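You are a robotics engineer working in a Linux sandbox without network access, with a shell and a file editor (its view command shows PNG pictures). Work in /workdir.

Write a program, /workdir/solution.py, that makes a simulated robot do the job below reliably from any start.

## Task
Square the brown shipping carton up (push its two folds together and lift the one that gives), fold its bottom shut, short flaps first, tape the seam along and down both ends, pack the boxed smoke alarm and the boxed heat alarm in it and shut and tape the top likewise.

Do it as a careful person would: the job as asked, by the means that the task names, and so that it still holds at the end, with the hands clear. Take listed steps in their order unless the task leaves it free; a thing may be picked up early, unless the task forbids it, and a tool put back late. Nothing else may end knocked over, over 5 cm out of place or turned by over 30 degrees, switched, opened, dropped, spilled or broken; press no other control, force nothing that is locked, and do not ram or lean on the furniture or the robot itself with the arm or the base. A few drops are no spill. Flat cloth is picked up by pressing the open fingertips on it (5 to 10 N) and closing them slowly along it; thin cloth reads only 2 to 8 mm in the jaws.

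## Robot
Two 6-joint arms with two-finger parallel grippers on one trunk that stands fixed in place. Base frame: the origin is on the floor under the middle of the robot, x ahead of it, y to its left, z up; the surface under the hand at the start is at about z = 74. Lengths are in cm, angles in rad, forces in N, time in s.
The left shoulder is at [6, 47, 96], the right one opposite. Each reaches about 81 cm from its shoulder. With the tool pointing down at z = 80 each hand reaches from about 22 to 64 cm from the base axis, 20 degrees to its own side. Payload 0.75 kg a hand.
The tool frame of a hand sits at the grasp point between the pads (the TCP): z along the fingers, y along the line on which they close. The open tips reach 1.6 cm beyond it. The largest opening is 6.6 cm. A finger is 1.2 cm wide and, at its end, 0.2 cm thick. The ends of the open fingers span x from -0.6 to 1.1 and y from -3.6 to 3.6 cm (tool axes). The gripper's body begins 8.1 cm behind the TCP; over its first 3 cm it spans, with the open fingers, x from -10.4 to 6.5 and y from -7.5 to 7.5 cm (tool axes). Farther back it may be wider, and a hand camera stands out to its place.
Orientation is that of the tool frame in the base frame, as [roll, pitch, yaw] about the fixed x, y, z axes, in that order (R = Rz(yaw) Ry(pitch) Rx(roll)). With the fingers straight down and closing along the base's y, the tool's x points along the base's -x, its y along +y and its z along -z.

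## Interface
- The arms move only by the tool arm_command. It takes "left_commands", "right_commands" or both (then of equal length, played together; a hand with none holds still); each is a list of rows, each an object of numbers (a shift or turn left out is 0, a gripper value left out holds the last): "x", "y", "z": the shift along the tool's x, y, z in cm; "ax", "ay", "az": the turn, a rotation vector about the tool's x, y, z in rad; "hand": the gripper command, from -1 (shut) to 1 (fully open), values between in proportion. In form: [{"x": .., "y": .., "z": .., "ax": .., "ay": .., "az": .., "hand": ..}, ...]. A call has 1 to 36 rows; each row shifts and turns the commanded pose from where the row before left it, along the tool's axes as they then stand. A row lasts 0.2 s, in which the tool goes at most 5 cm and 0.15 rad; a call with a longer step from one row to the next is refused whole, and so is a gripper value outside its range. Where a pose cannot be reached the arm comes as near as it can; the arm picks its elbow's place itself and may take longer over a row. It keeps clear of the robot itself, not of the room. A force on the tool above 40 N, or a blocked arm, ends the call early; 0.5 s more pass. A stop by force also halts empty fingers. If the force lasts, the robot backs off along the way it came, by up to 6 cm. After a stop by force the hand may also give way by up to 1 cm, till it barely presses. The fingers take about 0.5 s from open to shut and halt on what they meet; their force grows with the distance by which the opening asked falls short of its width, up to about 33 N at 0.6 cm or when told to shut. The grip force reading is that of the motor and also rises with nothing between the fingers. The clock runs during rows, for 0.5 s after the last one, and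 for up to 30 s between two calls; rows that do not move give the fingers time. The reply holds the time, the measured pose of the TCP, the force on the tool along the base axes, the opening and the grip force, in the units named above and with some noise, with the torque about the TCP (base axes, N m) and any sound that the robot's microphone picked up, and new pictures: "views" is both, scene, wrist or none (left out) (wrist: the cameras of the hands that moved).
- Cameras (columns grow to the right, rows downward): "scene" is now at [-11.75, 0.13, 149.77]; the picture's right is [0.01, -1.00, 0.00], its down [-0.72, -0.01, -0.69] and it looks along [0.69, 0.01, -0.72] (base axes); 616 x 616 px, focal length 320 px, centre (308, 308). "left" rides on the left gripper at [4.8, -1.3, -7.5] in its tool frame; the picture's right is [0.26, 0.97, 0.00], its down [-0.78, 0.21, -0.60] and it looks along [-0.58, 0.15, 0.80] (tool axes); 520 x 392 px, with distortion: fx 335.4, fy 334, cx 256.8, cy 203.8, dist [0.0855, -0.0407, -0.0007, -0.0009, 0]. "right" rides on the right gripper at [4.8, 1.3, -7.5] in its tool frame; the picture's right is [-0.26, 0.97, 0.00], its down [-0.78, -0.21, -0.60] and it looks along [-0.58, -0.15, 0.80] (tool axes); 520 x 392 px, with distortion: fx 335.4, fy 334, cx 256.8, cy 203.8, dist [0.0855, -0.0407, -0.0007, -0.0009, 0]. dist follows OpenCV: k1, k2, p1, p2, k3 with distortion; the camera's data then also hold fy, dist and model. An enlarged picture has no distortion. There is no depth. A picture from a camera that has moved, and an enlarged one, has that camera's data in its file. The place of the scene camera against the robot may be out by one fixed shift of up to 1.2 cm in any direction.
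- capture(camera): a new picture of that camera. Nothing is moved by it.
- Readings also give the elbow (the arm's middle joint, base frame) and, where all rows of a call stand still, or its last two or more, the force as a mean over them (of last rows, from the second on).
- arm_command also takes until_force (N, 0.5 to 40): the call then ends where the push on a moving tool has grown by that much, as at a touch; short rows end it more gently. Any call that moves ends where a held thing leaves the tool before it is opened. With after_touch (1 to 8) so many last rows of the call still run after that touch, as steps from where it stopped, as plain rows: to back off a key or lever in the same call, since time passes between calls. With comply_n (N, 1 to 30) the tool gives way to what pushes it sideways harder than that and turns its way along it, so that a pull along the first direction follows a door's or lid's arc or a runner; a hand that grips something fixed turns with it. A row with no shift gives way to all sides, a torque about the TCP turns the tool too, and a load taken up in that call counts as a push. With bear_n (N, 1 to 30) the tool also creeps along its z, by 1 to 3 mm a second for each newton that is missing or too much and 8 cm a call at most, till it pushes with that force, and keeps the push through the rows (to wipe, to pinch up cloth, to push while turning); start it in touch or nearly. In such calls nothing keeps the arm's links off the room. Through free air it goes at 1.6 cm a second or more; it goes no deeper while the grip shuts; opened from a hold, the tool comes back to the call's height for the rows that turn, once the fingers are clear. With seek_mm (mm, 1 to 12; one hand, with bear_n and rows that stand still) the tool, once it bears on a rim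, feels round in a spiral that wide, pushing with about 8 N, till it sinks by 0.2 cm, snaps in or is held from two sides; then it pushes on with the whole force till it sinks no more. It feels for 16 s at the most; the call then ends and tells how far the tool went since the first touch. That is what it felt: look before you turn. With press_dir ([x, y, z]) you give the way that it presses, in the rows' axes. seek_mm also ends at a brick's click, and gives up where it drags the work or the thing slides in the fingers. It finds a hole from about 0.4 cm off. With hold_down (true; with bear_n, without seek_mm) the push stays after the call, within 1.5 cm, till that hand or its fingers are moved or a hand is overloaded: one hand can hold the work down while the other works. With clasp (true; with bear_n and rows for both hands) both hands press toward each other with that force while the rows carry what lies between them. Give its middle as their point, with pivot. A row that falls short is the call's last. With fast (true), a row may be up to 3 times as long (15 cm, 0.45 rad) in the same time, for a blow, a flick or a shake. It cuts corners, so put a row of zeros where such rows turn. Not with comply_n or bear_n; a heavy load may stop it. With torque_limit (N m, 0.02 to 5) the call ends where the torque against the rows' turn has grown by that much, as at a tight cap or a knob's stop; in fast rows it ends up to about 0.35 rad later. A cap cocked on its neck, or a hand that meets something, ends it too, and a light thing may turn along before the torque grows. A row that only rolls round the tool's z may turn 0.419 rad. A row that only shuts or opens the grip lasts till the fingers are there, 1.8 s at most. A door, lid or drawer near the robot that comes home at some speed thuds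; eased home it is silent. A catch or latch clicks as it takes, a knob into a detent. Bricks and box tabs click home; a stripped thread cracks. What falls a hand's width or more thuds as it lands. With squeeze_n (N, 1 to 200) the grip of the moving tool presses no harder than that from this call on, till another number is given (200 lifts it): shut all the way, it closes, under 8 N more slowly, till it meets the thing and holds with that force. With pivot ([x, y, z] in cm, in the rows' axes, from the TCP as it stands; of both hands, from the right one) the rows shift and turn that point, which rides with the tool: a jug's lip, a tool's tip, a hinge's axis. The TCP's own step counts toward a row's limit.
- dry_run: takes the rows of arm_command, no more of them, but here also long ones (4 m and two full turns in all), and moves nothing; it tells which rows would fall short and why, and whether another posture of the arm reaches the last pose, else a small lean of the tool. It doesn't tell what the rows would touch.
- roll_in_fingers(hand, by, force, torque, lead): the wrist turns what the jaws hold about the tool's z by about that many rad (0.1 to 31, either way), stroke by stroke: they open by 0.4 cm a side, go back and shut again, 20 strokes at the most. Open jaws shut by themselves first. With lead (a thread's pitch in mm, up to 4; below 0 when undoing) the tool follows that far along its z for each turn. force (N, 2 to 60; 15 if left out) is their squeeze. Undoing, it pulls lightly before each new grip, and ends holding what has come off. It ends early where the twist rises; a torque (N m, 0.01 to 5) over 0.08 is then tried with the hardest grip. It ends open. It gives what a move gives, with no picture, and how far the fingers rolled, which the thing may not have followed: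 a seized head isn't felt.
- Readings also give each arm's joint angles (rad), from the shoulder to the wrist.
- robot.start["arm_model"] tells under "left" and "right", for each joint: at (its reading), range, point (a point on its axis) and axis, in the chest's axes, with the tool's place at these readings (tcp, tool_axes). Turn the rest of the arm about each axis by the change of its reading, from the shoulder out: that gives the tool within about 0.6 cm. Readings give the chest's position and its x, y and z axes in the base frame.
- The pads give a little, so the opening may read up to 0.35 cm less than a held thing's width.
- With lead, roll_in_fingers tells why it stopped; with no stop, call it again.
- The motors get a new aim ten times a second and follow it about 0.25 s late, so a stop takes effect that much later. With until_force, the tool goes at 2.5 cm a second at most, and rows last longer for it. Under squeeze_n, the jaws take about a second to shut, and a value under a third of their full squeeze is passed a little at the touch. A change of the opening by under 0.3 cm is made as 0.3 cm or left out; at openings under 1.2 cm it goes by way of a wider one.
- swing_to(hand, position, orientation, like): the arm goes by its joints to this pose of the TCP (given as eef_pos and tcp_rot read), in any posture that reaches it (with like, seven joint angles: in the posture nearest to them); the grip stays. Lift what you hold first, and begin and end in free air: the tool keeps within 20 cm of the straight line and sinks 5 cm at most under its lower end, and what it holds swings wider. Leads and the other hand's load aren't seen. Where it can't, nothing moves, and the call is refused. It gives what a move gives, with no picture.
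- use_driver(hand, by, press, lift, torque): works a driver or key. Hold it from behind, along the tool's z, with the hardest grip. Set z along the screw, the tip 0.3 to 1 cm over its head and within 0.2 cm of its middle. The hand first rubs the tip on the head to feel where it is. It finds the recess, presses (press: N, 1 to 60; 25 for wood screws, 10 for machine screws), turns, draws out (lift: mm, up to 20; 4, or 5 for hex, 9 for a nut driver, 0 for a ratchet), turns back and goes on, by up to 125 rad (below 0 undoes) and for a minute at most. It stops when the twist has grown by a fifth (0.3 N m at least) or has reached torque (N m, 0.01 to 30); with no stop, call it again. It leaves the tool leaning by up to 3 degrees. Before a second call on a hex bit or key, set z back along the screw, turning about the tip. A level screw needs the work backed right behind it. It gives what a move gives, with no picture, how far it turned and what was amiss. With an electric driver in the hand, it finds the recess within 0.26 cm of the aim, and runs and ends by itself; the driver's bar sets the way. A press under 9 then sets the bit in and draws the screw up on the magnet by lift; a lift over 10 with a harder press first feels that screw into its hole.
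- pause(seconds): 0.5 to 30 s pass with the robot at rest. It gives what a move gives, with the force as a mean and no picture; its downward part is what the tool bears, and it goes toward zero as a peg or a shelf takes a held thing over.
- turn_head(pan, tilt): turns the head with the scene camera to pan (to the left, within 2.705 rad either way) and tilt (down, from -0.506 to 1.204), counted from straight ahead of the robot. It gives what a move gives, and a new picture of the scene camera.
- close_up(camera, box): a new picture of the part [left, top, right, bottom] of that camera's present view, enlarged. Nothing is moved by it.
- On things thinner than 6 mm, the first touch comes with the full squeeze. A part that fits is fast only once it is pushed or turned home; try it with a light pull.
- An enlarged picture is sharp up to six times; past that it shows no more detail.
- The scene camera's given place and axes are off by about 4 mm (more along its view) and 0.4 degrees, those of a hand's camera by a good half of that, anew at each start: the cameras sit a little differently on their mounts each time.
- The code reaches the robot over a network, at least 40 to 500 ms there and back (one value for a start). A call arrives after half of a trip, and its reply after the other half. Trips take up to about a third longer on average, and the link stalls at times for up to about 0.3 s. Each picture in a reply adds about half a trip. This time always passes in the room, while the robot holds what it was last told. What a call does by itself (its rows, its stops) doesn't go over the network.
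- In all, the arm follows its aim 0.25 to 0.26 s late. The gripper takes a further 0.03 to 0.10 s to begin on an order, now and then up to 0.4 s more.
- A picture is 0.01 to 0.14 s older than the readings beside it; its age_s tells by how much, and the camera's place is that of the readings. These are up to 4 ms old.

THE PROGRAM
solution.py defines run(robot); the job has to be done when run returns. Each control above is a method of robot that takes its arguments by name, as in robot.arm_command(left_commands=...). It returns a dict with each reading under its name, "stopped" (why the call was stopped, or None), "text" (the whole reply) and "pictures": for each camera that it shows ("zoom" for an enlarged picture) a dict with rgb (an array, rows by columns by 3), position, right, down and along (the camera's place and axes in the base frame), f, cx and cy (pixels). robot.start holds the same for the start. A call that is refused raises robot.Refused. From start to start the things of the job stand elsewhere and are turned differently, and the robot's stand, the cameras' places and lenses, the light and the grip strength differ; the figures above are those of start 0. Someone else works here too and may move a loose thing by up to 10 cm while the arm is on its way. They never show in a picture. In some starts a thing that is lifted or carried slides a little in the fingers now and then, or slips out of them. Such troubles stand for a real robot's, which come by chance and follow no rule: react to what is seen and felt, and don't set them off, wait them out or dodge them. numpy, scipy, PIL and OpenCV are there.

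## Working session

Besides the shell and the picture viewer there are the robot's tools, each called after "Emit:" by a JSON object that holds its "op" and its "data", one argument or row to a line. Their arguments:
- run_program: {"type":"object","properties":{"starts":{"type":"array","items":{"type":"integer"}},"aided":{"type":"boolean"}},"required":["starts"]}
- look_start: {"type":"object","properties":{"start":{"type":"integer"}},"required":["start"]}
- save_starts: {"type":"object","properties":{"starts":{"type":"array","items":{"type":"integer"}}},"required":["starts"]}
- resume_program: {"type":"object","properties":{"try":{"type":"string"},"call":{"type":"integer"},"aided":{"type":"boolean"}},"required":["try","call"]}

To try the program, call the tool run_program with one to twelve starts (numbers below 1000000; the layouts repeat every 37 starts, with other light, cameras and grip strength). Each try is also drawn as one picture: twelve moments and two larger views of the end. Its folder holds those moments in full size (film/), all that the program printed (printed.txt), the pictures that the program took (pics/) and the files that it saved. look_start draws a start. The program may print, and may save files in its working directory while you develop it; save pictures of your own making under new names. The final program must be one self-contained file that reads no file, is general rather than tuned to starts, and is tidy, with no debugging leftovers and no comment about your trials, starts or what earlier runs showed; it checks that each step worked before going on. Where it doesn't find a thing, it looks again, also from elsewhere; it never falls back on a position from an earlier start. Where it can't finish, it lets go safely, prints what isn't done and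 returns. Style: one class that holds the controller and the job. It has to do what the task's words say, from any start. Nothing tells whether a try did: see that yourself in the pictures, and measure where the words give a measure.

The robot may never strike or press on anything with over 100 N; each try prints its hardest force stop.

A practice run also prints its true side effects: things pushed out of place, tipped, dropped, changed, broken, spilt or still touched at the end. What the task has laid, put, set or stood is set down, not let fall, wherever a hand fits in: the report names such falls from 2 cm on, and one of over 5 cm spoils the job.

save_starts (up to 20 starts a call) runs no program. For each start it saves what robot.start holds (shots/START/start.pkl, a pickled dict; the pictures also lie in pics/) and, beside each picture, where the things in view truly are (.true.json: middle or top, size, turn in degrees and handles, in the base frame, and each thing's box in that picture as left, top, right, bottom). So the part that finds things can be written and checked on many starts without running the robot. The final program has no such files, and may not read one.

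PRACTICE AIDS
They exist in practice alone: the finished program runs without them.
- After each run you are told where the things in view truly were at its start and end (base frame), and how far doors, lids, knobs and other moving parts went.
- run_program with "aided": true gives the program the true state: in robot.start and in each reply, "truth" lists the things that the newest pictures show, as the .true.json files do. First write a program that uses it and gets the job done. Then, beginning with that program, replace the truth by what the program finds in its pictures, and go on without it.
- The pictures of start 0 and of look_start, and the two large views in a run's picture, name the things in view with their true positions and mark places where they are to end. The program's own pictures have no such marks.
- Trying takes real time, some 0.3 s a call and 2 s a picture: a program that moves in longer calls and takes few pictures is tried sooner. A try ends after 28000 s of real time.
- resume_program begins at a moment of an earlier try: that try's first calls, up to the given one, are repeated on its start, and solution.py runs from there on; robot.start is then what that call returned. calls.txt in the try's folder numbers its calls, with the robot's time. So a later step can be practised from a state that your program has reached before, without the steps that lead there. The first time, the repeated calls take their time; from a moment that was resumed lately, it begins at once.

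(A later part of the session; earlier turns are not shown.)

```bash
cd /workdir; cat src/a_head.py src/b_things.py src/c_motion.py
```

```text
"""Erects a flat shipping carton, tapes its bottom, packs two boxed alarms and tapes its top.

Lengths are in cm, forces in N and angles in degrees, except for joint angles (rad).
A carton's frame has y along the seam, z up, and its origin in the middle of the
opening that faces up, level with the hinges of the short flaps.
"""
import re
from contextlib import suppress
from itertools import product
from typing import NamedTuple, Optional

import cv2
import numpy as np
from scipy.optimize import least_squares, minimize
from scipy.spatial.transform import Rotation

SIDE = {"left": 1, "right": -1}
OTHER = {"left": "right", "right": "left"}
UP = np.array([0.0, 0.0, 1.0])
DOWN = np.diag([-1.0, 1.0, -1.0])  # fingers down, closing along y


class Trouble(Exception):
    """A step of the job did not work."""


def vec(*values):
    return np.array(values, float)


def unit(v):
    return v / np.linalg.norm(v)


def turn(rotvec):
    return Rotation.from_rotvec(rotvec).as_matrix()


def rotvec(rot):
    return Rotation.from_matrix(rot).as_rotvec()


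def rx(angle):
    return turn([np.radians(angle), 0, 0])


def ry(angle):
    return turn([0, np.radians(angle), 0])


def rz(angle):
    return turn([0, 0, np.radians(angle)])


def sin(angle):
    return np.sin(np.radians(angle))


def cos(angle):
    return np.cos(np.radians(angle))


def wrap(angle, period=360):
    return (angle + period / 2) % period - period / 2


class Place(NamedTuple):
    """An upright frame."""
    origin: np.ndarray
    yaw: float

    @property
    def rot(self):
        return rz(self.yaw)

    def at(self, x, y, z):
        return self.origin + self.rot @ vec(x, y, z)

    def local(self, point):
        return (point - self.origin) @ self.rot

    def raised(self, height):
        return Place(self.origin + height * UP, self.yaw)

    def toward(self, other, share):
        return Place(self.origin + share * (other.origin - self.origin),
                     self.yaw + share * (other.yaw - self.yaw))

    def distance(self, other):
        return np.linalg.norm((other.origin - self.origin)[:2])


class Frame(NamedTuple):
    """The frame of a thing that need not be upright."""
    origin: np.ndarray
    rot: np.ndarray

    @classmethod
    def held(cls, pose, grasp):
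        """From the pose of the tool, and from its pose in the thing's frame."""
        rot = pose.rot @ grasp.rot.T
        return cls(pose.pos - rot @ grasp.pos, rot)

    def local(self, point):
        return (point - self.origin) @ self.rot


# ---------------------------------------------------------------------------- the arms

SHOULDER = {"left": vec(6, 47, 96), "right": vec(6, -47, 96)}
JOINT_SIGN = {"left": vec(-1, 1, 1, -1, 1, -1), "right": np.ones(6)}
JOINT_LOW = vec(-3.054, -1.815, 0.035, -3.054, 0.1, -3.054)  # the wrist bends one way only
JOINT_HIGH = vec(3.054, 1.221, 3.106, 3.054, 2.199, 3.054)
UPPER_ARM, FOREARM, HAND = vec(5.96, 0, 30), 30.0, 19.98
STIFFNESS = vec(74, 270, 280, 74, 160, 11)  # N m / rad
FRICTION = vec(2.8, 0.6, 7.1, 3.8, 4.5, 2.6) / 1000  # rad by which a moving joint trails
SHOULDER_FRICTION = 0.029  # more of it, per metre that the hand reaches out
SAG = 9.2  # weight of the hand that the controller does not make up for
OPEN = 6.6


def forward(hand, q):
    """TCP position, tool axes and Jacobian (m, rad) at the joint angles q."""
    upper = turn([0, 0, q[0]]) @ turn([0, q[1], 0])
    lower = upper @ turn([0, q[2], 0])
    rolled = lower @ turn([0, 0, q[3]])
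    rot = rolled @ turn([0, q[4], 0]) @ turn([0, 0, q[5]])
    elbow = SHOULDER[hand] + upper @ UPPER_ARM
    wrist = elbow + FOREARM * lower[:, 2]
    tcp = wrist + HAND * rot[:, 2]
    axes = np.array([UP, upper[:, 1], upper[:, 1], lower[:, 2], rolled[:, 1], rot[:, 2]])
    pivots = np.array([SHOULDER[hand]] * 2 + [elbow] + [wrist] * 3)
    return tcp, rot, np.vstack([np.cross(axes, tcp - pivots).T / 100, axes.T])


def inverse(hand, pos, rot):
    """Joint angles for a pose; out of reach, the arm is stretched toward it."""
    wrist = pos - HAND * rot[:, 2] - SHOULDER[hand]
    upper, offset = np.linalg.norm(UPPER_ARM), np.arctan2(UPPER_ARM[0], UPPER_ARM[2])
    bend = np.arccos(np.clip((wrist @ wrist - upper ** 2 - FOREARM ** 2) / (2 * upper * FOREARM), -1, 1))
    waist = np.arctan2(wrist[1], wrist[0])
    shoulder = (np.arctan2(np.hypot(*wrist[:2]), wrist[2]) - offset
                - np.arctan2(FOREARM * np.sin(bend), upper + FOREARM * np.cos(bend)))
    rest = (turn([0, 0, waist]) @ turn([0, shoulder + bend + offset, 0])).T @ rot
    return vec(waist, shoulder, bend + offset, np.arctan2(rest[1, 2], rest[0, 2]),
               np.arccos(np.clip(rest[2, 2], -1, 1)), np.arctan2(rest[2, 1], -rest[2, 0]))


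class Aim(NamedTuple):
    """A pose of the TCP, the opening, and the force and torque (N m) to exert there."""
    pos: np.ndarray
    rot: np.ndarray
    jaw: Optional[float] = None
    wrench: np.ndarray = np.zeros(6)

    @classmethod
    def touching(cls, point, rot, tip, jaw=None, force=(0, 0, 0)):
        """Puts the tool's point `tip` at `point` and pushes there with `force`."""
        lever = rot @ tip
        return cls(point - lever, rot, jaw, np.r_[force, np.cross(lever, force) / 100])

    def shifted(self, shift):
        return self._replace(pos=self.pos + shift)

    def slack(self):
        return self._replace(wrench=np.zeros(6))

    def toward(self, other, share):
        return Aim(self.pos + share * (other.pos - self.pos),
                   self.rot @ turn(share * rotvec(self.rot.T @ other.rot)), other.jaw,
                   self.wrench + share * (other.wrench - self.wrench))

    def steps_to(self, other, shift, angle):
        """How many rows it takes to the other aim, with the push changing gently, too."""
        return max(1, int(np.ceil(max(np.linalg.norm(other.pos - self.pos) / shift,
                                      np.linalg.norm(rotvec(self.rot.T @ other.rot)) / angle,
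                                      np.linalg.norm((other.wrench - self.wrench)[:3]) / 4))))


def offset_pose(hand, pose, offset):
    """Where the tool is if the joints stand that far from those of the pose."""
    return Aim(*forward(hand, inverse(hand, pose.pos, pose.rot) + offset)[:2])


def joint_margin(hand, aims):
    """How far (rad) the arm keeps from its limits and from being stretched along these aims."""
    q = np.array([inverse(hand, aim.pos, aim.rot) for aim in aims])
    if len(q) > 1 and np.abs(np.diff(q, axis=0)).max() > np.pi:
        return -1.0
    return min((q - JOINT_LOW).min(), (JOINT_HIGH - q).min(), q[:, 2].min() - 0.3)


def hand_outline(jaw):
    """Points on the outside of the gripper, in its tool frame."""
    points = []
    for share in np.linspace(0, 1, 5):
        half, thick, z = 0.6 + 2.3 * share, 0.2 + 2.5 * share, 1.6 - 6.2 * share
        points += [(x * half, y * (jaw / 2 + t), z) for x in (-1, 1) for y in (-1, 1) for t in (0, thick)]
    for xs, ys, zs in (((-2, 2), (-7.5, -4, 0, 4, 7.5), (-7.3, -9.8)), ((2, 6.3), (-2.5, 2.5), (-6.8, -9)),
                       ((-11.5, -8, -4), (-2.7, 2.7), (-9.7, -13.8)), ((-4, 3), (-3.5, 3.5), (-16, -23))):
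        points += [(x, y, z) for x in xs for y in ys for z in zs]
    return np.array(points, float)


def leaning(hand, lean, roll=0, forward_lean=0):
    """Tool axes that lean toward the hand's own side; at roll 0 they close along x, camera below."""
    side = SIDE[hand]
    return ry(forward_lean) @ rx(-side * lean) @ rz(-side * (90 + roll)) @ DOWN


HOME = {hand: Aim(vec(30, side * 40, 112), leaning(hand, 20, -60)) for hand, side in SIDE.items()}

# ---------------------------------------------------------------------------- the things

TABLE, DECK, DECK_EDGE = 74.0, 83.3, 18.3  # the deck is the plate that carries the arms
BOARD = 0.35
LENGTH, WIDTH, HEIGHT, FLAP = 24.0, 17.0, 12.6, 8.6  # of the carton, inside
END, FLANK = LENGTH / 2 + BOARD, WIDTH / 2 + BOARD  # outer faces, from its middle
FLAT = LENGTH + WIDTH
TUBE = HEIGHT + 2 * FLAP - 0.2
HINGES = {"bottom": TABLE + 20.85, "top": TABLE + 12.43}  # of the short flaps, with that end up
BOX = vec(10.4, 5.2, 10.4)
BOX_WEIGHT, GUN_WEIGHT = 1.7, 4.0
BOXES = {"smoke alarm": "red", "heat alarm": "blue"}

# The gun's frame: x from the handle to the roller, z along the roller; it travels toward -y.
GUN_MIDDLE, GUN_ROLLER = vec(0, 0, 2.9), vec(14.3, -5.15, 2.95)
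HANDLE = 2.2  # as the jaws read it
GUN_GIVE = 0.2  # cm by which the roller yields to each newton, unseen by the joints
GUN_GRASP = Aim(vec(-4.2, -1.69, 2.7), ry(-45) @ DOWN @ rz(180))
GUN_SAG = 8  # by which it turns in the pads, until its handle lies against the palm

TIP = vec(0, 0, 1.6)
UPPER_CORNER, LOWER_CORNER = vec(-0.6, 0, 1.6), vec(0.6, 0, 1.6)  # of a leaning hand's tips


def clearance(points, place, size):
    """Distance of points from a cuboid that stands on `place`."""
    outside = np.abs(place.local(points) - size[2] / 2 * UP) - size / 2
    return (np.linalg.norm(np.maximum(outside, 0), axis=1) + np.minimum(outside.max(axis=1), 0)).min()


class CartonPacker:
    """The controller of both arms, and the job."""

    def __init__(self, robot):
        self.robot = robot
        self.reply = robot.start
        self.aim, self.commanded, self.loaded, self.heading, self.trim = {}, {}, {}, {}, {}
        self.jaw = {hand: None for hand in SIDE}
        self.correction = np.zeros(6)  # of the scene camera: a shift and a turn
        self.offset = {hand: np.zeros(6) for hand in SIDE}  # of the joints, from what they read
        self.table_tint = np.zeros(3)
        self.overview = None
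        self.gripping, self.put_back = None, None  # the hand that has a box or the gun, and how to be rid of it
        self.carton = None
        self.gun_home, self.gun_grasp = None, GUN_GRASP
        self.heard = []
        for hand in SIDE:
            self.restart_from(hand, self.reading(hand))

    # ------------------------------------------------------------------------ motion

    def reading(self, hand):
        rot = Rotation.from_euler("xyz", self.reply[hand + "_tcp_rot"]).as_matrix()
        return Aim(np.array(self.reply[hand + "_eef_pos"], float), rot)

    def measured(self, hand):
        return offset_pose(hand, self.reading(hand), self.offset[hand])

    def tool_point(self, hand, tip):
        pose = self.measured(hand)
        return pose.pos + pose.rot @ tip

    def miss(self, hand):
        """How far the hand reads off its aim."""
        return self.measured(hand).pos - self.aim[hand].pos

    def opening(self, hand):
        return self.reply[hand + "_gripper_width"]

    def restart_from(self, hand, pose):
        self.commanded[hand], self.aim[hand] = pose, offset_pose(hand, pose, self.offset[hand])
        self.loaded[hand] = inverse(hand, pose.pos, pose.rot) + self.offset[hand]
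        self.heading[hand], self.trim[hand] = np.zeros(6), np.zeros(6)

    def command_for(self, hand, aim):
        """The pose to command so that the soft, sticky joints come to rest at the aim."""
        q = inverse(hand, aim.pos, aim.rot)
        pos, rot, jacobian = forward(hand, q)
        if np.linalg.norm(pos - aim.pos) > 1.5:
            raise Trouble(f"the {hand} hand cannot reach {aim.pos.round()}")
        lever = jacobian.T @ np.r_[UP, np.cross(-0.1 * rot[:, 2], UP)]
        loaded = q + (jacobian.T @ aim.wrench + SAG * lever) / STIFFNESS
        self.heading[hand] = np.clip(self.heading[hand] + (loaded - self.loaded[hand]) / 0.002, -1, 1)
        self.loaded[hand] = loaded
        friction = FRICTION + SHOULDER_FRICTION * abs(lever[1]) * np.eye(6)[1]
        q = loaded + friction * self.heading[hand] + self.trim[hand] - self.offset[hand]
        low = JOINT_LOW + vec(0, 0, 0.22, 0, -0.1, 0)
        return Aim(*forward(hand, np.clip(q, low + 0.01, JOINT_HIGH - 0.01))[:2], aim.jaw)

    def play(self, steps):
        """Runs one row per aim; `steps` has a list of equal length for each moving hand."""
        hands = list(steps)
        poses, sources = [[self.commanded[hand] for hand in hands]], []
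        for index, aims in enumerate(zip(*steps.values())):
            before, after = poses[-1], [self.command_for(hand, aim) for hand, aim in zip(hands, aims)]
            parts = max(a.steps_to(b, 4.9, 0.145) for a, b in zip(before, after))
            poses += [[a.toward(b, (i + 1) / parts) for a, b in zip(before, after)] for i in range(parts)]
            sources += [index] * parts
        for first in range(0, len(sources), 36):
            chunk = poses[first:first + 37]
            self.reply = self.robot.arm_command(**{
                hand + "_commands": [self.row(hand, a[i], b[i]) for a, b in zip(chunk, chunk[1:])]
                for i, hand in enumerate(hands)})
            self.heard += re.findall("rip|snap", "".join(re.findall("heard:.*", self.reply["text"])))
            if self.reply["stopped"] or "out of reach" in self.reply["text"]:
                row = re.search(r"row (\d+)", self.reply["stopped"] or "")
                done = sources[min(first + int(row.group(1)), len(sources) - 1)] if row else 0
                rest = {hand: aims[done:] for hand, aims in steps.items()}
                return self.after_stop(rest)
            self.commanded.update(zip(hands, chunk[-1]))
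        self.aim.update({hand: aims[-1] for hand, aims in steps.items()})

    def after_stop(self, rest):
        """Goes on if the jaws merely lost touch with something that they were pushing."""
        reason, aims = self.reply["stopped"], dict(self.aim)
        for hand in SIDE if reason else rest:
            self.restart_from(hand, self.reading(hand))
            self.jaw[hand] = None
        if not reason or "left the tool" not in reason:
            raise Trouble(reason or "a pose was out of reach")
        if self.gripping and f"({self.gripping} hand)" in reason:
            self.gripping = None
            raise Trouble("a thing slipped out of the fingers")
        count = len(next(iter(rest.values())))
        self.play({hand: rest.get(hand, [aims[hand]] * count) for hand in SIDE})

    def row(self, hand, before, after):
        values = np.r_[(after.pos - before.pos) @ before.rot, rotvec(before.rot.T @ after.rot)]
        row = dict(zip(("x", "y", "z", "ax", "ay", "az"), values.tolist()))
        if after.jaw is not None and after.jaw != self.jaw[hand]:
            self.jaw[hand] = after.jaw
            row["hand"] = 2 * after.jaw / OPEN - 1
        return row

    def move(self, speed=3.0, **ways):
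        """Takes hands in straight lines, side by side, through an aim or a list of aims each."""
        ways = {hand: [self.aim[hand]] + (way if isinstance(way, list) else [way]) for hand, way in ways.items()}
        steps = {hand: [] for hand in ways}
        for leg in range(1, min(map(len, ways.values()))):
            count = max(way[leg - 1].steps_to(way[leg], speed, 0.04 + 0.03 * speed) for way in ways.values())
            for hand, way in ways.items():
                steps[hand] += [way[leg - 1].toward(way[leg], (i + 1) / count) for i in range(count)]
        self.play(steps)

    def move_both(self, pairs, speed=3.0):
        self.move(speed, **{hand: [pair[hand] for pair in pairs] for hand in pairs[0]})

    def travel(self, **goals):
        """Takes hands by their joints to far poses, never lower than the line from start to goal."""
        ends = {hand: [inverse(hand, aim.pos, aim.rot) for aim in (self.aim[hand], goal)]
                for hand, goal in goals.items()}
        count = 2 + int(max((np.abs(b - a) * vec(15, 13, 11, 8, 8, 7.5)).max() for a, b in ends.values()))
        outline, shares, steps = hand_outline(OPEN), np.linspace(0, 1, count + 1), {}
        for hand, (start, end) in ends.items():
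            poses = [forward(hand, start + share * (end - start))[:2] for share in shares]
            lows = np.array([pos[2] + (outline @ rot[2]).min() for pos, rot in poses])
            lifts = np.maximum(lows[0] + shares * (lows[-1] - lows[0]) - lows, 0)
            steps[hand] = [self.aim[hand].toward(goals[hand], share)._replace(pos=pos + lift * UP, rot=rot)
                           for share, (pos, rot), lift in zip(shares, poses, lifts)][1:]
        self.play(steps)

    def settle(self, *hands, tolerance=0.15, tries=3):
        """Trims the commands until hands in free air read what they are aimed at."""
        for _ in range(tries):
            off = [hand for hand in hands if np.linalg.norm(self.miss(hand)) > tolerance]
            if not off:
                return
            for hand in off:
                aim, pose = self.aim[hand], self.measured(hand)
                error = inverse(hand, aim.pos, aim.rot) - inverse(hand, pose.pos, pose.rot)
                self.trim[hand] = np.clip(self.trim[hand] + 0.8 * error, -0.04, 0.04)
                self.heading[hand] = np.where(np.abs(error) > 0.0015, np.sign(error), self.heading[hand])
            self.play({hand: [self.aim[hand]] for hand in off})

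    def felt(self, hand):
        """The force on the hand beyond the one it is aimed to exert, judged by how its joints are bent."""
        aim, pose = self.aim[hand], self.measured(hand)
        q = inverse(hand, pose.pos, pose.rot)
        bent = q - inverse(hand, aim.pos, aim.rot)
        return np.linalg.lstsq(forward(hand, q)[2][:3].T / STIFFNESS[:, None], bent, rcond=None)[0]

    def touch_down(self, *hands):
        """Lowers hands until they rest on something, and aims them at where they rest."""
        for _ in range(16):
            free = [hand for hand in hands if self.felt(hand)[2] < 5 and self.miss(hand)[2] < 0.45]
            if not free:
                self.aim.update({hand: self.aim[hand].shifted(self.miss(hand)[2] * UP) for hand in hands})
                return
            self.move(0.11, **{hand: self.aim[hand].shifted(-0.2 * UP) for hand in free})
        raise Trouble("a hand found nothing to rest on")

    def grip(self, hand, width, put_back):
        self.play({hand: [self.aim[hand]._replace(jaw=0)] * 3})
        if abs(self.opening(hand) - width) > 0.6:
            raise Trouble(f"the {hand} hand missed what it was to take")
        self.gripping, self.put_back = hand, put_back

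    def release(self, hand, jaw=OPEN):
        self.gripping = None
        self.play({hand: [self.aim[hand]._replace(jaw=jaw)] * 3})

    def lift(self, height, *hands):
        """Takes the push off and then raises hands straight up from where they are."""
        relaxed = {hand: self.aim[hand].slack()._replace(pos=self.measured(hand).pos) for hand in hands}
        self.move(2.0, **{hand: [aim, aim.shifted(height * UP)] for hand, aim in relaxed.items()})

    def swing(self, hand, pose):
        """Takes a hand in free air to a pose by the robot's own means, after which its command is known exactly."""
        joints = np.insert(inverse(hand, pose.pos, pose.rot) * JOINT_SIGN[hand], 2, 0)
        self.reply = self.robot.swing_to(hand=hand, position=pose.pos.tolist(), like=joints.tolist(),
                                         orientation=Rotation.from_matrix(pose.rot).as_euler("xyz").tolist())
        self.restart_from(hand, pose)

    def go_home(self, *hands):
        for hand in hands:
            self.trim[hand] = np.zeros(6)
        self.travel(**{hand: HOME[hand] for hand in hands})

    def clear_hands(self):
        """Puts back what is held, lets go of all else and takes both hands out of the way."""
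        if self.gripping and self.opening(self.gripping) > 1:
            with suppress(Trouble):
                self.lift(3, self.gripping)
                self.put_back()
        for hand in SIDE:
            self.release(hand, min(self.opening(hand) + 2.5, OPEN))
            pose = self.measured(hand)
            for shift in (0, -3 * pose.rot[:, 2], -3 * pose.rot[:, 2] + max(106 - pose.pos[2], 0) * UP):
                with suppress(Trouble):
                    self.move(2.0, **{hand: pose.shifted(shift)})
            try:
                self.go_home(hand)
            except Trouble:
                self.swing(hand, HOME[hand])

    def persist(self, action, *args, tries=4):
        """Does something that begins by looking, and begins it again if it goes wrong."""
        for _ in range(tries - 1):
            try:
                return action(*args)
            except Trouble as trouble:
                self.note("retry", action.__name__, trouble, loud=True)
                self.clear_hands()
        return action(*args)
```

```bash
cd /workdir; cat src/e_job.py
```

```text
    # ------------------------------------------------------------------------ the boxes

    @staticmethod
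    def on_box(place, grasp, height=0.0, jaw=0.0, weight=BOX_WEIGHT):
        """The aim for a grasp, which is given in the box's frame, with the box that high over the place."""
        return Aim(place.at(*grasp.pos) + height * UP, place.rot @ grasp.rot, jaw, np.r_[weight * UP, 0, 0, 0])

    def plan_parking(self, box, others, slot):
        """The hand, the grasp and the place in the slot with which a box is moved most easily."""
        outline, best = hand_outline(OPEN), None
        for hand, yaw, lean, tilt in product(SIDE, (0, 180), range(-50, 51, 10), (0, -8, 8)):
            grasp = Aim(vec(0, 0, BOX[2] - 1.8), rz(yaw) @ rx(tilt) @ ry(lean) @ DOWN)
            aim = self.on_box(box, grasp)
            taking = joint_margin(hand, [aim, aim.shifted(12 * UP)])
            if taking < 0.1:
                continue
            points = aim.pos + outline @ aim.rot.T
            room = min([clearance(points, other, BOX) for other in others] + [points[:, 2].min() - TABLE])
            beyond = points[points[:, 2] < TABLE + 28, 0].max() - max(box.origin[0] + 4, 54)
            for place in (Place(slot, 90), Place(slot, -90)):
                margin = min(taking, joint_margin(hand, [self.on_box(place, grasp, h) for h in (0, 7)]))
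                cost = (abs(lean) + 4 * abs(tilt) + 4 * max(beyond, 0) + 40 * max(1.5 - room, 0)
                        + 100 * max(0.4 - margin, 0))
                if margin > 0.1 and (best is None or cost < best[0]):
                    best = cost, hand, grasp, place
        if best is None:
            raise Trouble("a box is out of reach")
        return best[1:]

    def take_box(self, name, box, hand, grasp):
        aim = self.on_box(box, grasp, 0, OPEN, 0)
        self.travel(**{hand: aim.shifted(9 * UP)})
        self.move(**{hand: aim.shifted(6 * UP)})
        self.settle(hand)
        self.confirm(name, box_shape(BOXES[name]), box)
        self.move(1.0, **{hand: aim})
        self.grip(hand, BOX[1] - 0.2, lambda: self.carry_box(hand, grasp, box, 14))

    def carry_box(self, hand, grasp, place, height):
        self.travel(**{hand: self.on_box(place, grasp, height)})
        self.set_down(hand, grasp, place)

    def set_down(self, hand, grasp, place):
        self.move(1.0, **{hand: self.on_box(place, grasp, 1.0)})
        self.settle(hand)
        self.move(0.5, **{hand: self.on_box(place, grasp, -0.3, weight=0)})
        self.release(hand)
        self.move(2.0, **{hand: self.on_box(place, grasp, 7, OPEN, 0)})

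    def park_boxes(self):
        """Stands both boxes on the deck, out of the way of the work on the carton."""
        slots = [vec(-2, 0, DECK), vec(9, 0, DECK)]
        for _ in range(4):
            boxes = {name: self.find_box(name) for name in BOXES}
            waiting = sorted((box.origin[0], name) for name, box in boxes.items() if box.origin[2] < DECK - 1)
            if not waiting:
                return
            name = waiting[0][1]
            box = boxes.pop(name)
            slot = max(slots, key=lambda slot: min(np.linalg.norm(slot - other.origin) for other in boxes.values()))
            hand, grasp, place = self.plan_parking(box, boxes.values(), slot)
            self.take_box(name, box, hand, grasp)
            self.move(2.0, **{hand: self.on_box(box, grasp, 12)})
            self.carry_box(hand, grasp, place, 3)
            self.go_home(hand)
        raise Trouble("the boxes could not be set aside")

    def pack_box(self, name, along, grasp):
        """Stands a box in the carton, that far along the seam from its middle."""
        self.find_carton("top", is_open=True)
        box = self.find_box(name)
        box = Place(box.origin, wrap(box.yaw - 90, 180) + 90)
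        entry, place = (Place(np.r_[self.carton.at(0, y, 0)[:2], TABLE + 2 * BOARD], self.carton.yaw + 90)
                        for y in (min(0.7 * along, 0), along))
        self.take_box(name, box, "right", grasp)
        self.move(2.0, right=self.on_box(box, grasp, 14))
        self.travel(right=self.on_box(entry, grasp, 22.7))
        self.move(1.5, right=[self.on_box(entry, grasp, 14), self.on_box(place, grasp, 12)])
        self.settle("right")
        self.note("over", self.tool_point("right", np.zeros(3)))
        self.set_down("right", grasp, place)
        self.move(right=self.on_box(entry, grasp, 18, OPEN, 0))
        self.go_home("right")

    def pack(self):
        self.persist(self.spread_long_flaps, "top")
        first, second = sorted(BOXES, key=lambda name: -self.find_box(name).origin[0])
        self.persist(self.pack_box, first, 5.7, Aim(vec(0, 0, BOX[2] - 1.5), rz(-90) @ leaning("right", 20)))
        self.persist(self.pack_box, second, -5.7, Aim(vec(1.7, 0, BOX[2] - 1.5), rz(-90) @ leaning("right", 0)))

    # ------------------------------------------------------------------------ squaring up

    def drag_flat(self, flat, goal):
        """Slides the flat carton under the fingertips: of both hands, which turns it too, if both reach it."""
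        def pressing(hand, place, height=0.0, press=0.0):
            drag = 0.4 * unit(goal.at(*spots[hand]) - flat.at(*spots[hand]) + 0.01)
            return Aim.touching(place.at(*spots[hand]) + height * UP, place.rot @ leaning(hand, 30), LOWER_CORNER,
                                OPEN, press * (drag - UP))

        spots = {"left": (-2, 10, 1.3), "right": (-2, -12, 1.3)}
        reaching = [hand for hand in SIDE if joint_margin(hand, [pressing(hand, flat, h) for h in (0, 14)]) > 0.1]
        if len(reaching) < 2:
            spots = {hand: (-2, -1, 1.3) for hand in reaching}
        self.travel(**{hand: pressing(hand, flat, 14) for hand in spots})
        self.move(**{hand: pressing(hand, flat, 3) for hand in spots})
        if self.still_there(flat_shape, flat):
            self.move(0.5, **{hand: pressing(hand, flat, 0.5) for hand in spots})
            self.touch_down(*spots)
            level = {hand: self.aim[hand].pos[2] - pressing(hand, flat).pos[2] for hand in spots}
            self.move_both([{hand: pressing(hand, flat.toward(goal, share), level[hand], 9) for hand in spots}
                            for share in np.linspace(0, 1, 5)], 1.2)
        self.lift(16, *spots)
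        self.go_home(*spots)

    def lay_out(self):
        """Brings the flat carton to where both hands get at its folds."""
        self.gun_home = self.find_gun()
        goal = Place(vec(38, max(-12, self.gun_home.origin[1] + 37.5), TABLE), 0)
        for _ in range(7):
            flat = self.find_flat()
            if flat.distance(goal) < 2 and abs(flat.yaw) < 5:
                return
            self.drag_flat(flat, goal)
        raise Trouble("the flat carton could not be laid out")

    @staticmethod
    def at_fold(hand, fold, across, height, force=(0, 0, 0), lean=27):
        """Shut fingertips that far from the left fold and over the table."""
        return Aim.touching(fold.at(0, -across, height), fold.rot @ leaning(hand, lean), UPPER_CORNER, 0,
                            fold.rot @ vec(*force))

    def break_open(self, rise):
        """Pushes the folds together and lifts the right one; the tip meets it `rise` over the table."""
        flat = self.find_flat()
        fold = Place(flat.at(0, FLAT / 2, 0), flat.yaw)
        corner = 1.2 * sin(27)  # the upper corner of a tip that rests on the table

        def both(left, right):
            return {"left": self.at_fold("left", fold, *left), "right": self.at_fold("right", fold, *right)}

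        def tip(hand):
            return fold.local(self.tool_point(hand, UPPER_CORNER))

        self.travel(**both((-0.8, 16), (FLAT + 2, 16)))
        self.move(2.0, **both((-0.8, 1.3), (FLAT + 2, 1.3)))
        self.settle(*SIDE)
        if not self.still_there(flat_shape, flat):
            return None
        self.touch_down(*SIDE)
        stop, level = tip("left"), tip("right")[2] - corner
        height = level + rise
        for _ in range(4):
            self.move(0.6, right=[self.at_fold("right", fold, FLAT + gap, height) for gap in (2.5, 0.6)])
            error = tip("right")[2] - level - rise
            self.note("q approach", error)
            if abs(error) < 0.08:
                break
            height -= 0.8 * error
        folded = FLAT - stop[1]
        self.move(0.6, right=self.at_fold("right", fold, folded, height, (0, 2, 0)))
        self.move(**both((-stop[1], stop[2], (0, -10, -6)), (folded - 0.5, height, (0, 18, 0))))
        self.note("q pushed", stop, level, tip("left"), tip("right"))
        self.move(0.4, right=self.at_fold("right", fold, folded - 0.6, level + 3.2, (0, 18, 0)))
        self.note("lifted", fold.local(self.tool_point("left", UPPER_CORNER)), fold.local(self.tool_point("right", UPPER_CORNER)))
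        fold = Place(fold.at(0, stop[1], 0), fold.yaw)

        def swung(angle, radius, push=0):
            return both((0, stop[2], (0, -push / 2, -5)),
                        (LENGTH + radius * cos(angle), level + BOARD + radius * sin(angle), (0, push, 0),
                         min(45, 20 + 0.7 * angle)))

        self.move_both([swung(20, 17, 8), swung(35, 16.5), swung(50, 16.3), swung(60, 16.3)], 1.0)
        self.note("swung", fold.local(self.tool_point("right", UPPER_CORNER)))
        self.move(1.5, right=[self.at_fold("right", fold, LENGTH + r * cos(a), r * sin(a), lean=45)
                              for a, r in ((48, 17.5), (35, 17.5), (22, 17.8), (14, 19), (18, 22))])
        return fold

    @staticmethod
    def astride(fold, angle, back=0.0):
        """The right jaws astride the corner that was the right fold, with the walls at that angle."""
        jaw, lean = np.interp(angle, [55, 85], [2.8, OPEN]), np.interp(angle, [55, 88], [45, 60])
        outward = vec(sin(angle), -cos(angle))
        along, closing = vec(-sin(lean), -cos(lean)), vec(-cos(lean), sin(lean))
        corner = vec(LENGTH, BOARD) + WIDTH * vec(cos(angle), sin(angle))
        face = corner + BOARD * outward
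        if lean < 90 - angle:
            normal, offset = closing, closing @ face + jaw / 2
        else:
            normal, offset = outward, outward @ (face + closing * jaw / 2)
        tips = np.linalg.solve([vec(0, 1), normal], [corner[1] + BOARD - closing[1] * jaw / 2, offset])
        across, height = tips - back * along
        return Aim.touching(fold.at(0, -across, height), fold.rot @ rx(lean) @ DOWN, TIP, jaw)

    def bend_square(self, fold, angle):
        """Swings the walls well past upright, so that they spring back to it.

        Up to upright the left hand keeps the carton from sliding, then the right one by pressing on it.
        """
        def pressing(angle, press=0.0):
            across, height = LENGTH + WIDTH * cos(angle) - 3, WIDTH * sin(angle) + 2 * BOARD
            return Aim.touching(fold.at(0, -across, height), fold.rot @ rx(np.interp(angle, [88, 135], [60, 20])) @ DOWN,
                                vec(0, OPEN / 2, 1.6), OPEN, -press * UP)

        self.travel(right=self.astride(fold, angle, 9))
        self.move(1.0, right=self.astride(fold, angle))
        self.move(1.5, right=[self.astride(fold, a) for a in np.linspace(angle, 60, 8)[1:]])
        self.move(left=self.at_fold("left", fold, 0, 0.9, (0, 0, -5), 46))
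        self.move(1.0, right=[self.astride(fold, a) for a in range(64, 89, 4)])
        self.touch_down("right")
        shift = self.aim["right"].pos - pressing(88).pos
        self.note("upright", shift)
        self.move(right=pressing(88, 10).shifted(shift))
        self.move(left=[self.at_fold("left", fold, *point, lean=46) for point in ((-0.3, 1), (-4, 3), (-9, 25))])
        self.go_home("left")
        self.note("alone")
        self.move(1.5, right=[pressing(a, np.interp(a, [100, 120], [10, 4])).shifted(shift) for a in range(92, 138, 5)])
        self.note("bent")
        self.reply = self.robot.pause(seconds=3)
        self.move(1.5, right=[pressing(a, 2).shifted(shift) for a in range(132, 86, -5)])
        self.lift(8, "right")
        self.go_home("right")

    def square_up(self):
        self.lay_out()
        for rise in (0.78, 0.68, 0.86, 0.6, 0.78):
            fold = self.break_open(rise)
            self.lift(12, "right")
            if fold is not None:
                fold, angle = self.find_tube(fold)
                if angle > 6:
                    self.bend_square(fold, angle)
                    fold, angle = self.find_tube(fold)
                    if abs(angle - 90) > 15:
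                        raise Trouble("the carton did not stay square")
                    self.carton = Place(fold.at(0, -LENGTH / 2 - WIDTH / 2 * cos(angle), FLANK), fold.yaw)
                    return
            self.lift(16, "left")
            self.go_home(*SIDE)
            self.lay_out()
        raise Trouble("the carton did not open")

    # ------------------------------------------------------------------------ turning the carton

    def tumble(self, start, goal, pitches, jaw):
        """Clasps the end walls at `start`, pitches the carton about the seam's line and sets it at `goal`."""
        def clasp(place, pitch, gap=0.0, push=0.0):
            return {hand: Aim.touching(place.at(0, side * (END + gap), 0), place.rot @ ry(pitch) @ leaning(hand, 75, 180),
                                       UPPER_CORNER, jaw, place.rot @ vec(0, -side * push, 0.04 * push))
                    for hand, side in SIDE.items()}

        first, last = pitches
        aloft = Place(np.r_[goal.origin[:2], TABLE + 19.5], goal.yaw)
        self.travel(**clasp(start.raised(16), first, 5))
        self.move(2.0, **clasp(start, first, 3))
        self.settle(*SIDE)
        self.move_both([clasp(start, first), clasp(start, first, 0, 12), clasp(start.raised(3), first, 0, 12)], 1.0)
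        self.move_both([clasp(aloft, pitch, 0, 12) for pitch in np.linspace(first, last, 1 + abs(last - first) // 5)], 1.5)
        self.note("aloft")
        self.move_both([clasp(goal.raised(1), last, 0, 12), clasp(goal.raised(-0.3), last, 0, 12)], 1.0)
        self.move_both([clasp(goal, last), clasp(goal, last, 3)], 1.0)
        self.move(**clasp(goal.raised(16), last, 6))
        self.go_home(*SIDE)

    def stand_up(self):
        """Stands the lying tube on end, its bottom flaps up."""
        self.tumble(self.carton, Place(vec(37.5, -5, TABLE + TUBE / 2), 0), (-90, 0), OPEN)
        self.carton = Place(vec(37.5, -5, HINGES["bottom"]), 0)

    def turn_over(self):
        self.find_carton("bottom")
        self.tumble(self.carton.raised(-8.7), Place(vec(37.5, -5, TABLE + 9.3), 0), (90, -90), 4.4)
        self.carton = Place(vec(37.5, -5, HINGES["top"]), 0)

    @staticmethod
    def at_corners(place, gap=0.0, push=0.0):
        """Each hand's open fingertips either side of one of two opposite corners."""
        twist, aims = 24, {}
        for hand, side in SIDE.items():
            middle = side * vec(FLANK + gap - OPEN / 2 * cos(twist), END + gap - OPEN / 2 * sin(twist), 0)
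< truncated lines 281-299 >
...orners(goal, 1.5)], 1.0)
                self.carton = goal
            self.move(**self.at_corners(self.carton.raised(4), 2))
            self.go_home(*SIDE)
        raise Trouble("the carton could not be turned on the table")

    # ------------------------------------------------------------------------ folding

    @staticmethod
    def on_flap(hinge, angle, radius, off=0.0):
        """Distance from the carton's middle and height of a point on a flap's outer face."""
        off += BOARD / 2
        return hinge - radius * sin(angle) + off * cos(angle), radius * cos(angle) + off * sin(angle)

    def fold_short_flaps(self, limit):
        """Creases both and leaves the open right jaws on them, a finger on each; gives their way out."""
        carton, lane, hinge = self.carton, 4.5, LENGTH / 2 + BOARD / 2

        def right(angle, radius, tip, lean, push=0.0, off=0.0):
            along, height = self.on_flap(hinge, angle, radius, off)
            return Aim.touching(carton.at(lane, -along, height), carton.rot @ rx(lean) @ DOWN, tip, OPEN,
                                carton.rot @ vec(0, push * cos(angle), -push * sin(angle)))

        def by_tip(angle, push=0.0, off=0.0):
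            return right(angle, 6.5, vec(0, -3.4, 1.6), np.interp(angle, [0, 100], [42, 20]), push, off + 0.1)

        def by_rim(angle, push=0.0):
            return right(angle, FLAP, vec(0, -4.55, -1.0), np.interp(angle, [50, 95], [40, 22]), push)

        def pair(angle, off=0.0):
            push = 0 if off else np.interp(angle, [0, 15], [0, 3])
            left = self.on_flap(hinge, angle, np.interp(angle, [0, 90], [6.3, 4.8]), off + 0.7 * cos(angle) ** 2)
            return {"left": Aim.touching(carton.at(lane, *left), carton.rot @ leaning("left", 45), vec(0.4, 0, 1.6), 0,
                                         carton.rot @ vec(0, -push * cos(angle), -push * sin(angle))),
                    "right": by_tip(angle, push, off)}

        self.travel(**{hand: aim.shifted(8 * UP) for hand, aim in pair(0, 4).items()})
        self.move(**pair(0, 4))
        self.settle(*SIDE)
        self.move_both([pair(angle) for angle in np.linspace(0, 95, 16)], 1.5)
        self.note("short")
        self.move(1.5, right=[by_tip(angle) for angle in (80, 65, 50)] + [by_tip(50, off=3), by_rim(50).shifted(2 * UP)])
        self.settle("right")
        self.note("released")
        self.move(1.0, right=[by_rim(angle, np.interp(angle, [50, 90, 97], [0, 2.5, 5])) for angle in np.linspace(50, limit, 7)])
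        self.move(left=[Aim.touching(carton.at(*point), carton.rot @ leaning("left", 45), TIP)
                        for point in ((lane, 11, 4), (lane, 16, 12))])
        self.note("wedge", carton.local(self.tool_point("right", vec(0, 3.4, 1.6))))
        return [by_rim(limit).shifted(carton.rot @ vec(0, *shift)) for shift in ((0, 1.5), (0, 4), (-5, 13))]

    def on_long_flap(self, hand, angle, radius, along, off):
        """A point on the near flap for the left hand, or on the far one for the right, toward the hand's end."""
        across, height = self.on_flap(FLANK - BOARD / 2, angle, radius, off)
        return self.carton.at(-SIDE[hand] * across, SIDE[hand] * along, BOARD + height)

    def crease(self, pinches, start, farthest, rest):
        """Takes long flaps at one angle, bends them to another and lets go at a third.

        A hand's pinch is given by how far along the seam it is, and by the hand's lean and roll.
        """
        def at(angle, jaw=0.0, back=0.0):
            aims = {}
            for hand, (along, lean, roll) in pinches.items():
                rot = self.carton.rot @ leaning(hand, lean, roll, SIDE[hand] * angle)
                aims[hand] = Aim(self.on_long_flap(hand, angle, 7, along, -BOARD / 2) - back * rot[:, 2], rot, jaw)
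            return aims

        self.travel(**{hand: aim.shifted(5 * UP) for hand, aim in at(start, 6, 7).items()})
        self.move(**at(start, 6, 5))
        self.settle(*pinches)
        self.move(1.5, **at(start, 6))
        self.play({hand: [aim] * 3 for hand, aim in at(start).items()})
        self.note("pinched", [self.opening(hand) for hand in pinches])
        if not all(0.12 < self.opening(hand) < 0.6 for hand in pinches):
            raise Trouble("a long flap was missed")
        self.move_both([at(angle) for angle in np.r_[np.linspace(start, farthest, 10), np.linspace(farthest, rest, 4)]], 1.2)
        self.play({hand: [aim] * 3 for hand, aim in at(rest, 3).items()})
        self.move(2.0, **at(rest, 3, 6))

    def spread_long_flaps(self, end):
        """Bends them outward, so that they stand in the way of neither a box nor the short flaps."""
        self.find_carton(end, is_open=True)
        self.crease({hand: (7, 30, 0) for hand in SIDE}, 0, -22, -9)
        self.go_home(*SIDE)
        self.note("spread")

    def fold_long_flap(self, hand, withdrawal=None):
        """Folds the hand's flap and leaves the hand on it, leaning away from the other one.

        A stiff new flap that is merely pushed takes the carton along, so it is first creased in the jaws.
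        """
        carton, side = self.carton, SIDE[hand]

        def pressing(angle, push=0.0, off=0.0):
            rot = carton.rot @ leaning(hand, 40, 0, side * np.interp(angle, [35, 70, 90], [0, -6, -23]))
            return Aim.touching(self.on_long_flap(hand, angle, 6, 4.5, off), rot, LOWER_CORNER, 0,
                                carton.rot @ vec(side * push * cos(angle), 0, -push * sin(angle)))

        self.crease({hand: (10.3, 64, 90 - 90 * side)}, -5, 60, 34)
        self.travel(**{hand: pressing(30, off=3).shifted(carton.rot @ vec(0, side * 12, 5))})
        self.move(**{hand: [pressing(30, off=3).shifted(3 * UP), pressing(30, off=1.5)]})
        self.note("let go")
        self.move(1.0, **{hand: [pressing(angle, np.interp(angle, [35, 65], [0, 3.5])) for angle in range(35, 71, 5)]})
        self.note("long", carton.local(self.tool_point(hand, LOWER_CORNER)))
        if withdrawal:
            self.move(1.5, right=withdrawal)
        self.move(0.7, **{hand: [pressing(80, 6), pressing(90, 8)]})
        self.note("long shut", carton.local(self.tool_point(hand, LOWER_CORNER)))

    def fold_shut(self, end):
        """Leaves the long flaps ajar, as they spring back, with the short ones under them."""
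        self.find_carton(end, is_open=True)
        self.fold_long_flap("left", self.fold_short_flaps(102 if end == "bottom" else 97))
        self.fold_long_flap("right")
        self.lift(12, *SIDE)
        self.go_home(*SIDE)
        self.note("folded")

    # ------------------------------------------------------------------------ taping

    @staticmethod
    def gun_aim(place, height=0.0, jaw=0.0, weight=GUN_WEIGHT):
        """The right hand on the handle of the gun, which is that high over the place."""
        return Aim.touching(place.at(*GUN_MIDDLE) + height * UP, place.rot @ GUN_GRASP.rot,
                            (GUN_MIDDLE - GUN_GRASP.pos) @ GUN_GRASP.rot, jaw, weight * UP)

    def take_gun(self):
        gun = self.find_gun()
        hover, grasp = (self.gun_aim(gun, h, 5.5, 0) for h in (7, 0))
        self.travel(right=hover.shifted(14 * UP))
        self.move(right=hover)
        self.settle("right")
        self.confirm("tape gun", gun_shape, gun)
        self.move(1.0, right=grasp)
        self.settle("right")
        self.grip("right", HANDLE, self.return_gun)
        self.move(1.0, right=self.gun_aim(gun, 6))
        self.move(right=self.gun_aim(gun, 30))

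    def return_gun(self):
        self.travel(right=self.gun_aim(self.gun_home, 30))
        self.move(right=self.gun_aim(self.gun_home, 3))
        self.settle("right")
        self.move(0.5, right=self.gun_aim(self.gun_home, -0.2, weight=0))
        self.release("right", 5.5)
        self.move(2.0, right=self.aim["right"].shifted(20 * UP))
        self.go_home("right")

    @property
    def roller(self):
        return (GUN_ROLLER - self.gun_grasp.pos) @ self.gun_grasp.rot

    def rolling(self, along, height, tilt, force=(0, 0), frame=None):
        """The gun upright, tilted forward by `tilt`, its roller at that point of the seam's plane."""
        frame = frame or self.carton
        gun = frame.rot @ rx(-tilt) @ -np.eye(3)[::-1]
        push = frame.rot @ vec(0, *force)
        give = GUN_GIVE * (push @ gun[:, 1]) * gun[:, 1]
        aim = Aim.touching(frame.at(0, along, height) + give, gun @ self.gun_grasp.rot, self.roller, 0, push)
        weight = np.r_[GUN_WEIGHT * UP, np.cross(gun @ (GUN_MIDDLE - self.gun_grasp.pos), GUN_WEIGHT * UP) / 100]
        return aim._replace(wrench=aim.wrench + weight)

    def measure_gun(self):
        """Holds the gun upright and edge on to the camera, and sees how it sits in the fingers."""
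        self.gun_grasp = GUN_GRASP._replace(rot=ry(-GUN_SAG) @ GUN_GRASP.rot)
        self.travel(right=self.rolling(0, 0, 0, frame=Place(vec(38, -40, TABLE + 14), 51)))
        view = self.look(self.aim["right"].pos - 4 * UP, 21)
        self.gun_grasp, share = view.fit_grasp(gun_shape, self.measured("right"), self.gun_grasp)
        self.note("gun held", self.gun_grasp.pos, np.degrees(rotvec(self.gun_grasp.rot @ GUN_GRASP.rot.T)), share)
        if share < 0.25:
            raise Trouble("the tape gun is not in the hand")

    def roll(self, *legs, speed=0.8):
        """Rolls through the legs; returns how far the roller ends from the last one (along, height)."""
        self.move(speed, right=[self.rolling(*leg) for leg in legs])
        aim = self.aim["right"]
        miss = (self.tool_point("right", self.roller) - aim.pos - aim.rot @ self.roller) @ self.carton.rot
        self.note("roll", np.round(legs[-1][:3], 1), miss)
        return miss[1:]

    def hold_from_side(self):
        def aim(x, y, z, push=0):
            return Aim.touching(self.carton.at(x, y, z), self.carton.rot @ rz(120) @ leaning("right", 40),
                                LOWER_CORNER, 0, -push * UP)

        self.lift(3, "left")
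        self.move(left=self.aim["left"].shifted(self.carton.rot @ vec(0, 8, 6)))
        self.travel(left=aim(7, 9, 9))
        self.move(1.5, left=[aim(6, 4, 3), aim(6, 4, 0.6), aim(6, 4, 0.6, 12)])

    def lay_tape(self):
        """Up the first end wall, along the seam and down the other wall, where the blade cuts."""
        self.measure_gun()
        wall, top, tail = END + 1.05, 1.6, -5.5
        start = self.rolling(-wall - 3, 3, 0)
        self.travel(right=start.shifted(vec(-3, -10, 0)))
        self.move(2.0, right=[start, self.rolling(-wall - 2, tail, -5)])
        self.settle("right")
        near = -wall + self.roll((-wall, tail, -5), (-wall, tail, -5, (8, 0)))[0]
        near += self.roll((near, tail, -5, (8, 0)), (near, -1.5, -5, (8, 0)))[0]
        for height in np.arange(0, top + 2, 0.5):
            if self.roll((near, height, -5, (8, 0)))[0] > 1:
                break
        near += wall
        top += self.roll((near - wall + 3, height, -5), (near - wall + 3, top, -5, (0, -8)))[1]
        top += self.roll((near - 3, top, -5, (1, -8)))[1]
        self.note("on top")
        self.hold_from_side()
        top += self.roll((near + 5, top, 17, (1, -8)), (near + 9, top, 35, (1, -8)))[1]
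        top += self.roll((near + END - 1.5, top, 50, (1, -8)))[1]
        for along in near + np.arange(END - 0.5, END + 3, 0.5):
            if self.roll((along, top, 55, (0, -8)))[1] < -0.5:
                break
        self.note("far edge")
        far = along + 0.3
        far += self.roll((far, top - 1.5, 58, (-4, -3)), (far, top - 2.5, 60, (-8, 0)))[0]
        far += self.roll((far, top - 7, 60, (-8, 0)))[0]
        for tilt in range(48, 20, -4):
            self.roll((far, top - 7, tilt, (-5, 0)))
            if self.heard[-1:] == ["snap"]:
                break
        self.roll((far + 1, top - 7, tilt), (far + 3, top - 7, tilt), (far + 3, 6, 30), speed=1.5)

    def hold_shut(self):
        """Presses both long flaps down with the open left fingertips, near the end of the seam."""
        def aim(height, push=0.0):
            return Aim.touching(self.carton.at(0, 7.5, 0.6 + height), self.carton.rot @ leaning("left", 35),
                                LOWER_CORNER, OPEN, -push * UP)

        self.travel(left=aim(12))
        self.move(1.2, left=[aim(5), aim(2.5, 5), aim(0, 9), aim(0, 12)])
        self.note("held shut", self.carton.local(self.tool_point("left", LOWER_CORNER)))

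    def tape(self, end):
        self.slide(Place(vec(37.5, -14.5, HINGES[end]), 49), end)
        self.hold_shut()
        self.find_carton(end)
        self.take_gun()
        self.lay_tape()
        self.lift(5, "left")
        self.go_home("left")
        self.move(right=self.rolling(0, 8, 30))
        self.return_gun()
        if not self.is_taped(end):
            raise Trouble("the tape has a gap")

    def is_taped(self, end):
        """Whether tape shows all along the seam and down the end wall that faces the camera."""
        self.find_carton(end)
        view = self.look(self.carton.origin, 18)
        strip = [(y, 1.5 * BOARD) for y in range(-11, 12)] + [(END, z) for z in (-1.5, -3, -4.5)]
        seen = [view.sample(view.evidence["tape"], np.array([self.carton.at(x, y, z) for x in (-1, 0, 1)])).mean()
                for y, z in strip]
        self.note("taped", np.round(seen, 1).min())
        return min(seen) > 0

    # ------------------------------------------------------------------------ the job

    def get_ready(self):
        for hand in SIDE:
            self.swing(hand, self.reading(hand).shifted(UP))
        self.go_home(*SIDE)
        self.calibrate()

    def steps(self):
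        return [("getting ready", self.get_ready),
                ("setting the boxes aside", lambda: self.persist(self.park_boxes, tries=6)),
                ("squaring the carton up", self.square_up),
                ("standing the carton bottom up", self.stand_up),
                ("folding the bottom shut", lambda: self.fold_shut("bottom")),
                ("taping the bottom", lambda: self.persist(self.tape, "bottom")),
                ("turning the carton back", lambda: self.slide(Place(vec(37.5, -5, HINGES["bottom"]), 0), "bottom")),
                ("turning the carton over", self.turn_over),
                ("packing the alarms", self.pack),
                ("folding the top shut", lambda: self.fold_shut("top")),
                ("taping the top", lambda: self.persist(self.tape, "top"))]

    def run(self):
        steps = self.steps()
        for index, (_, step) in enumerate(steps):
            try:
                step()
            except (Trouble, self.robot.Refused) as trouble:
                print(f"Not done, because {trouble}: " + ", ".join(name for name, _ in steps[index:]) + ".")
                with suppress(Trouble, self.robot.Refused):
                    self.clear_hands()
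                return


def run(robot):
    CartonPacker(robot).run()
```

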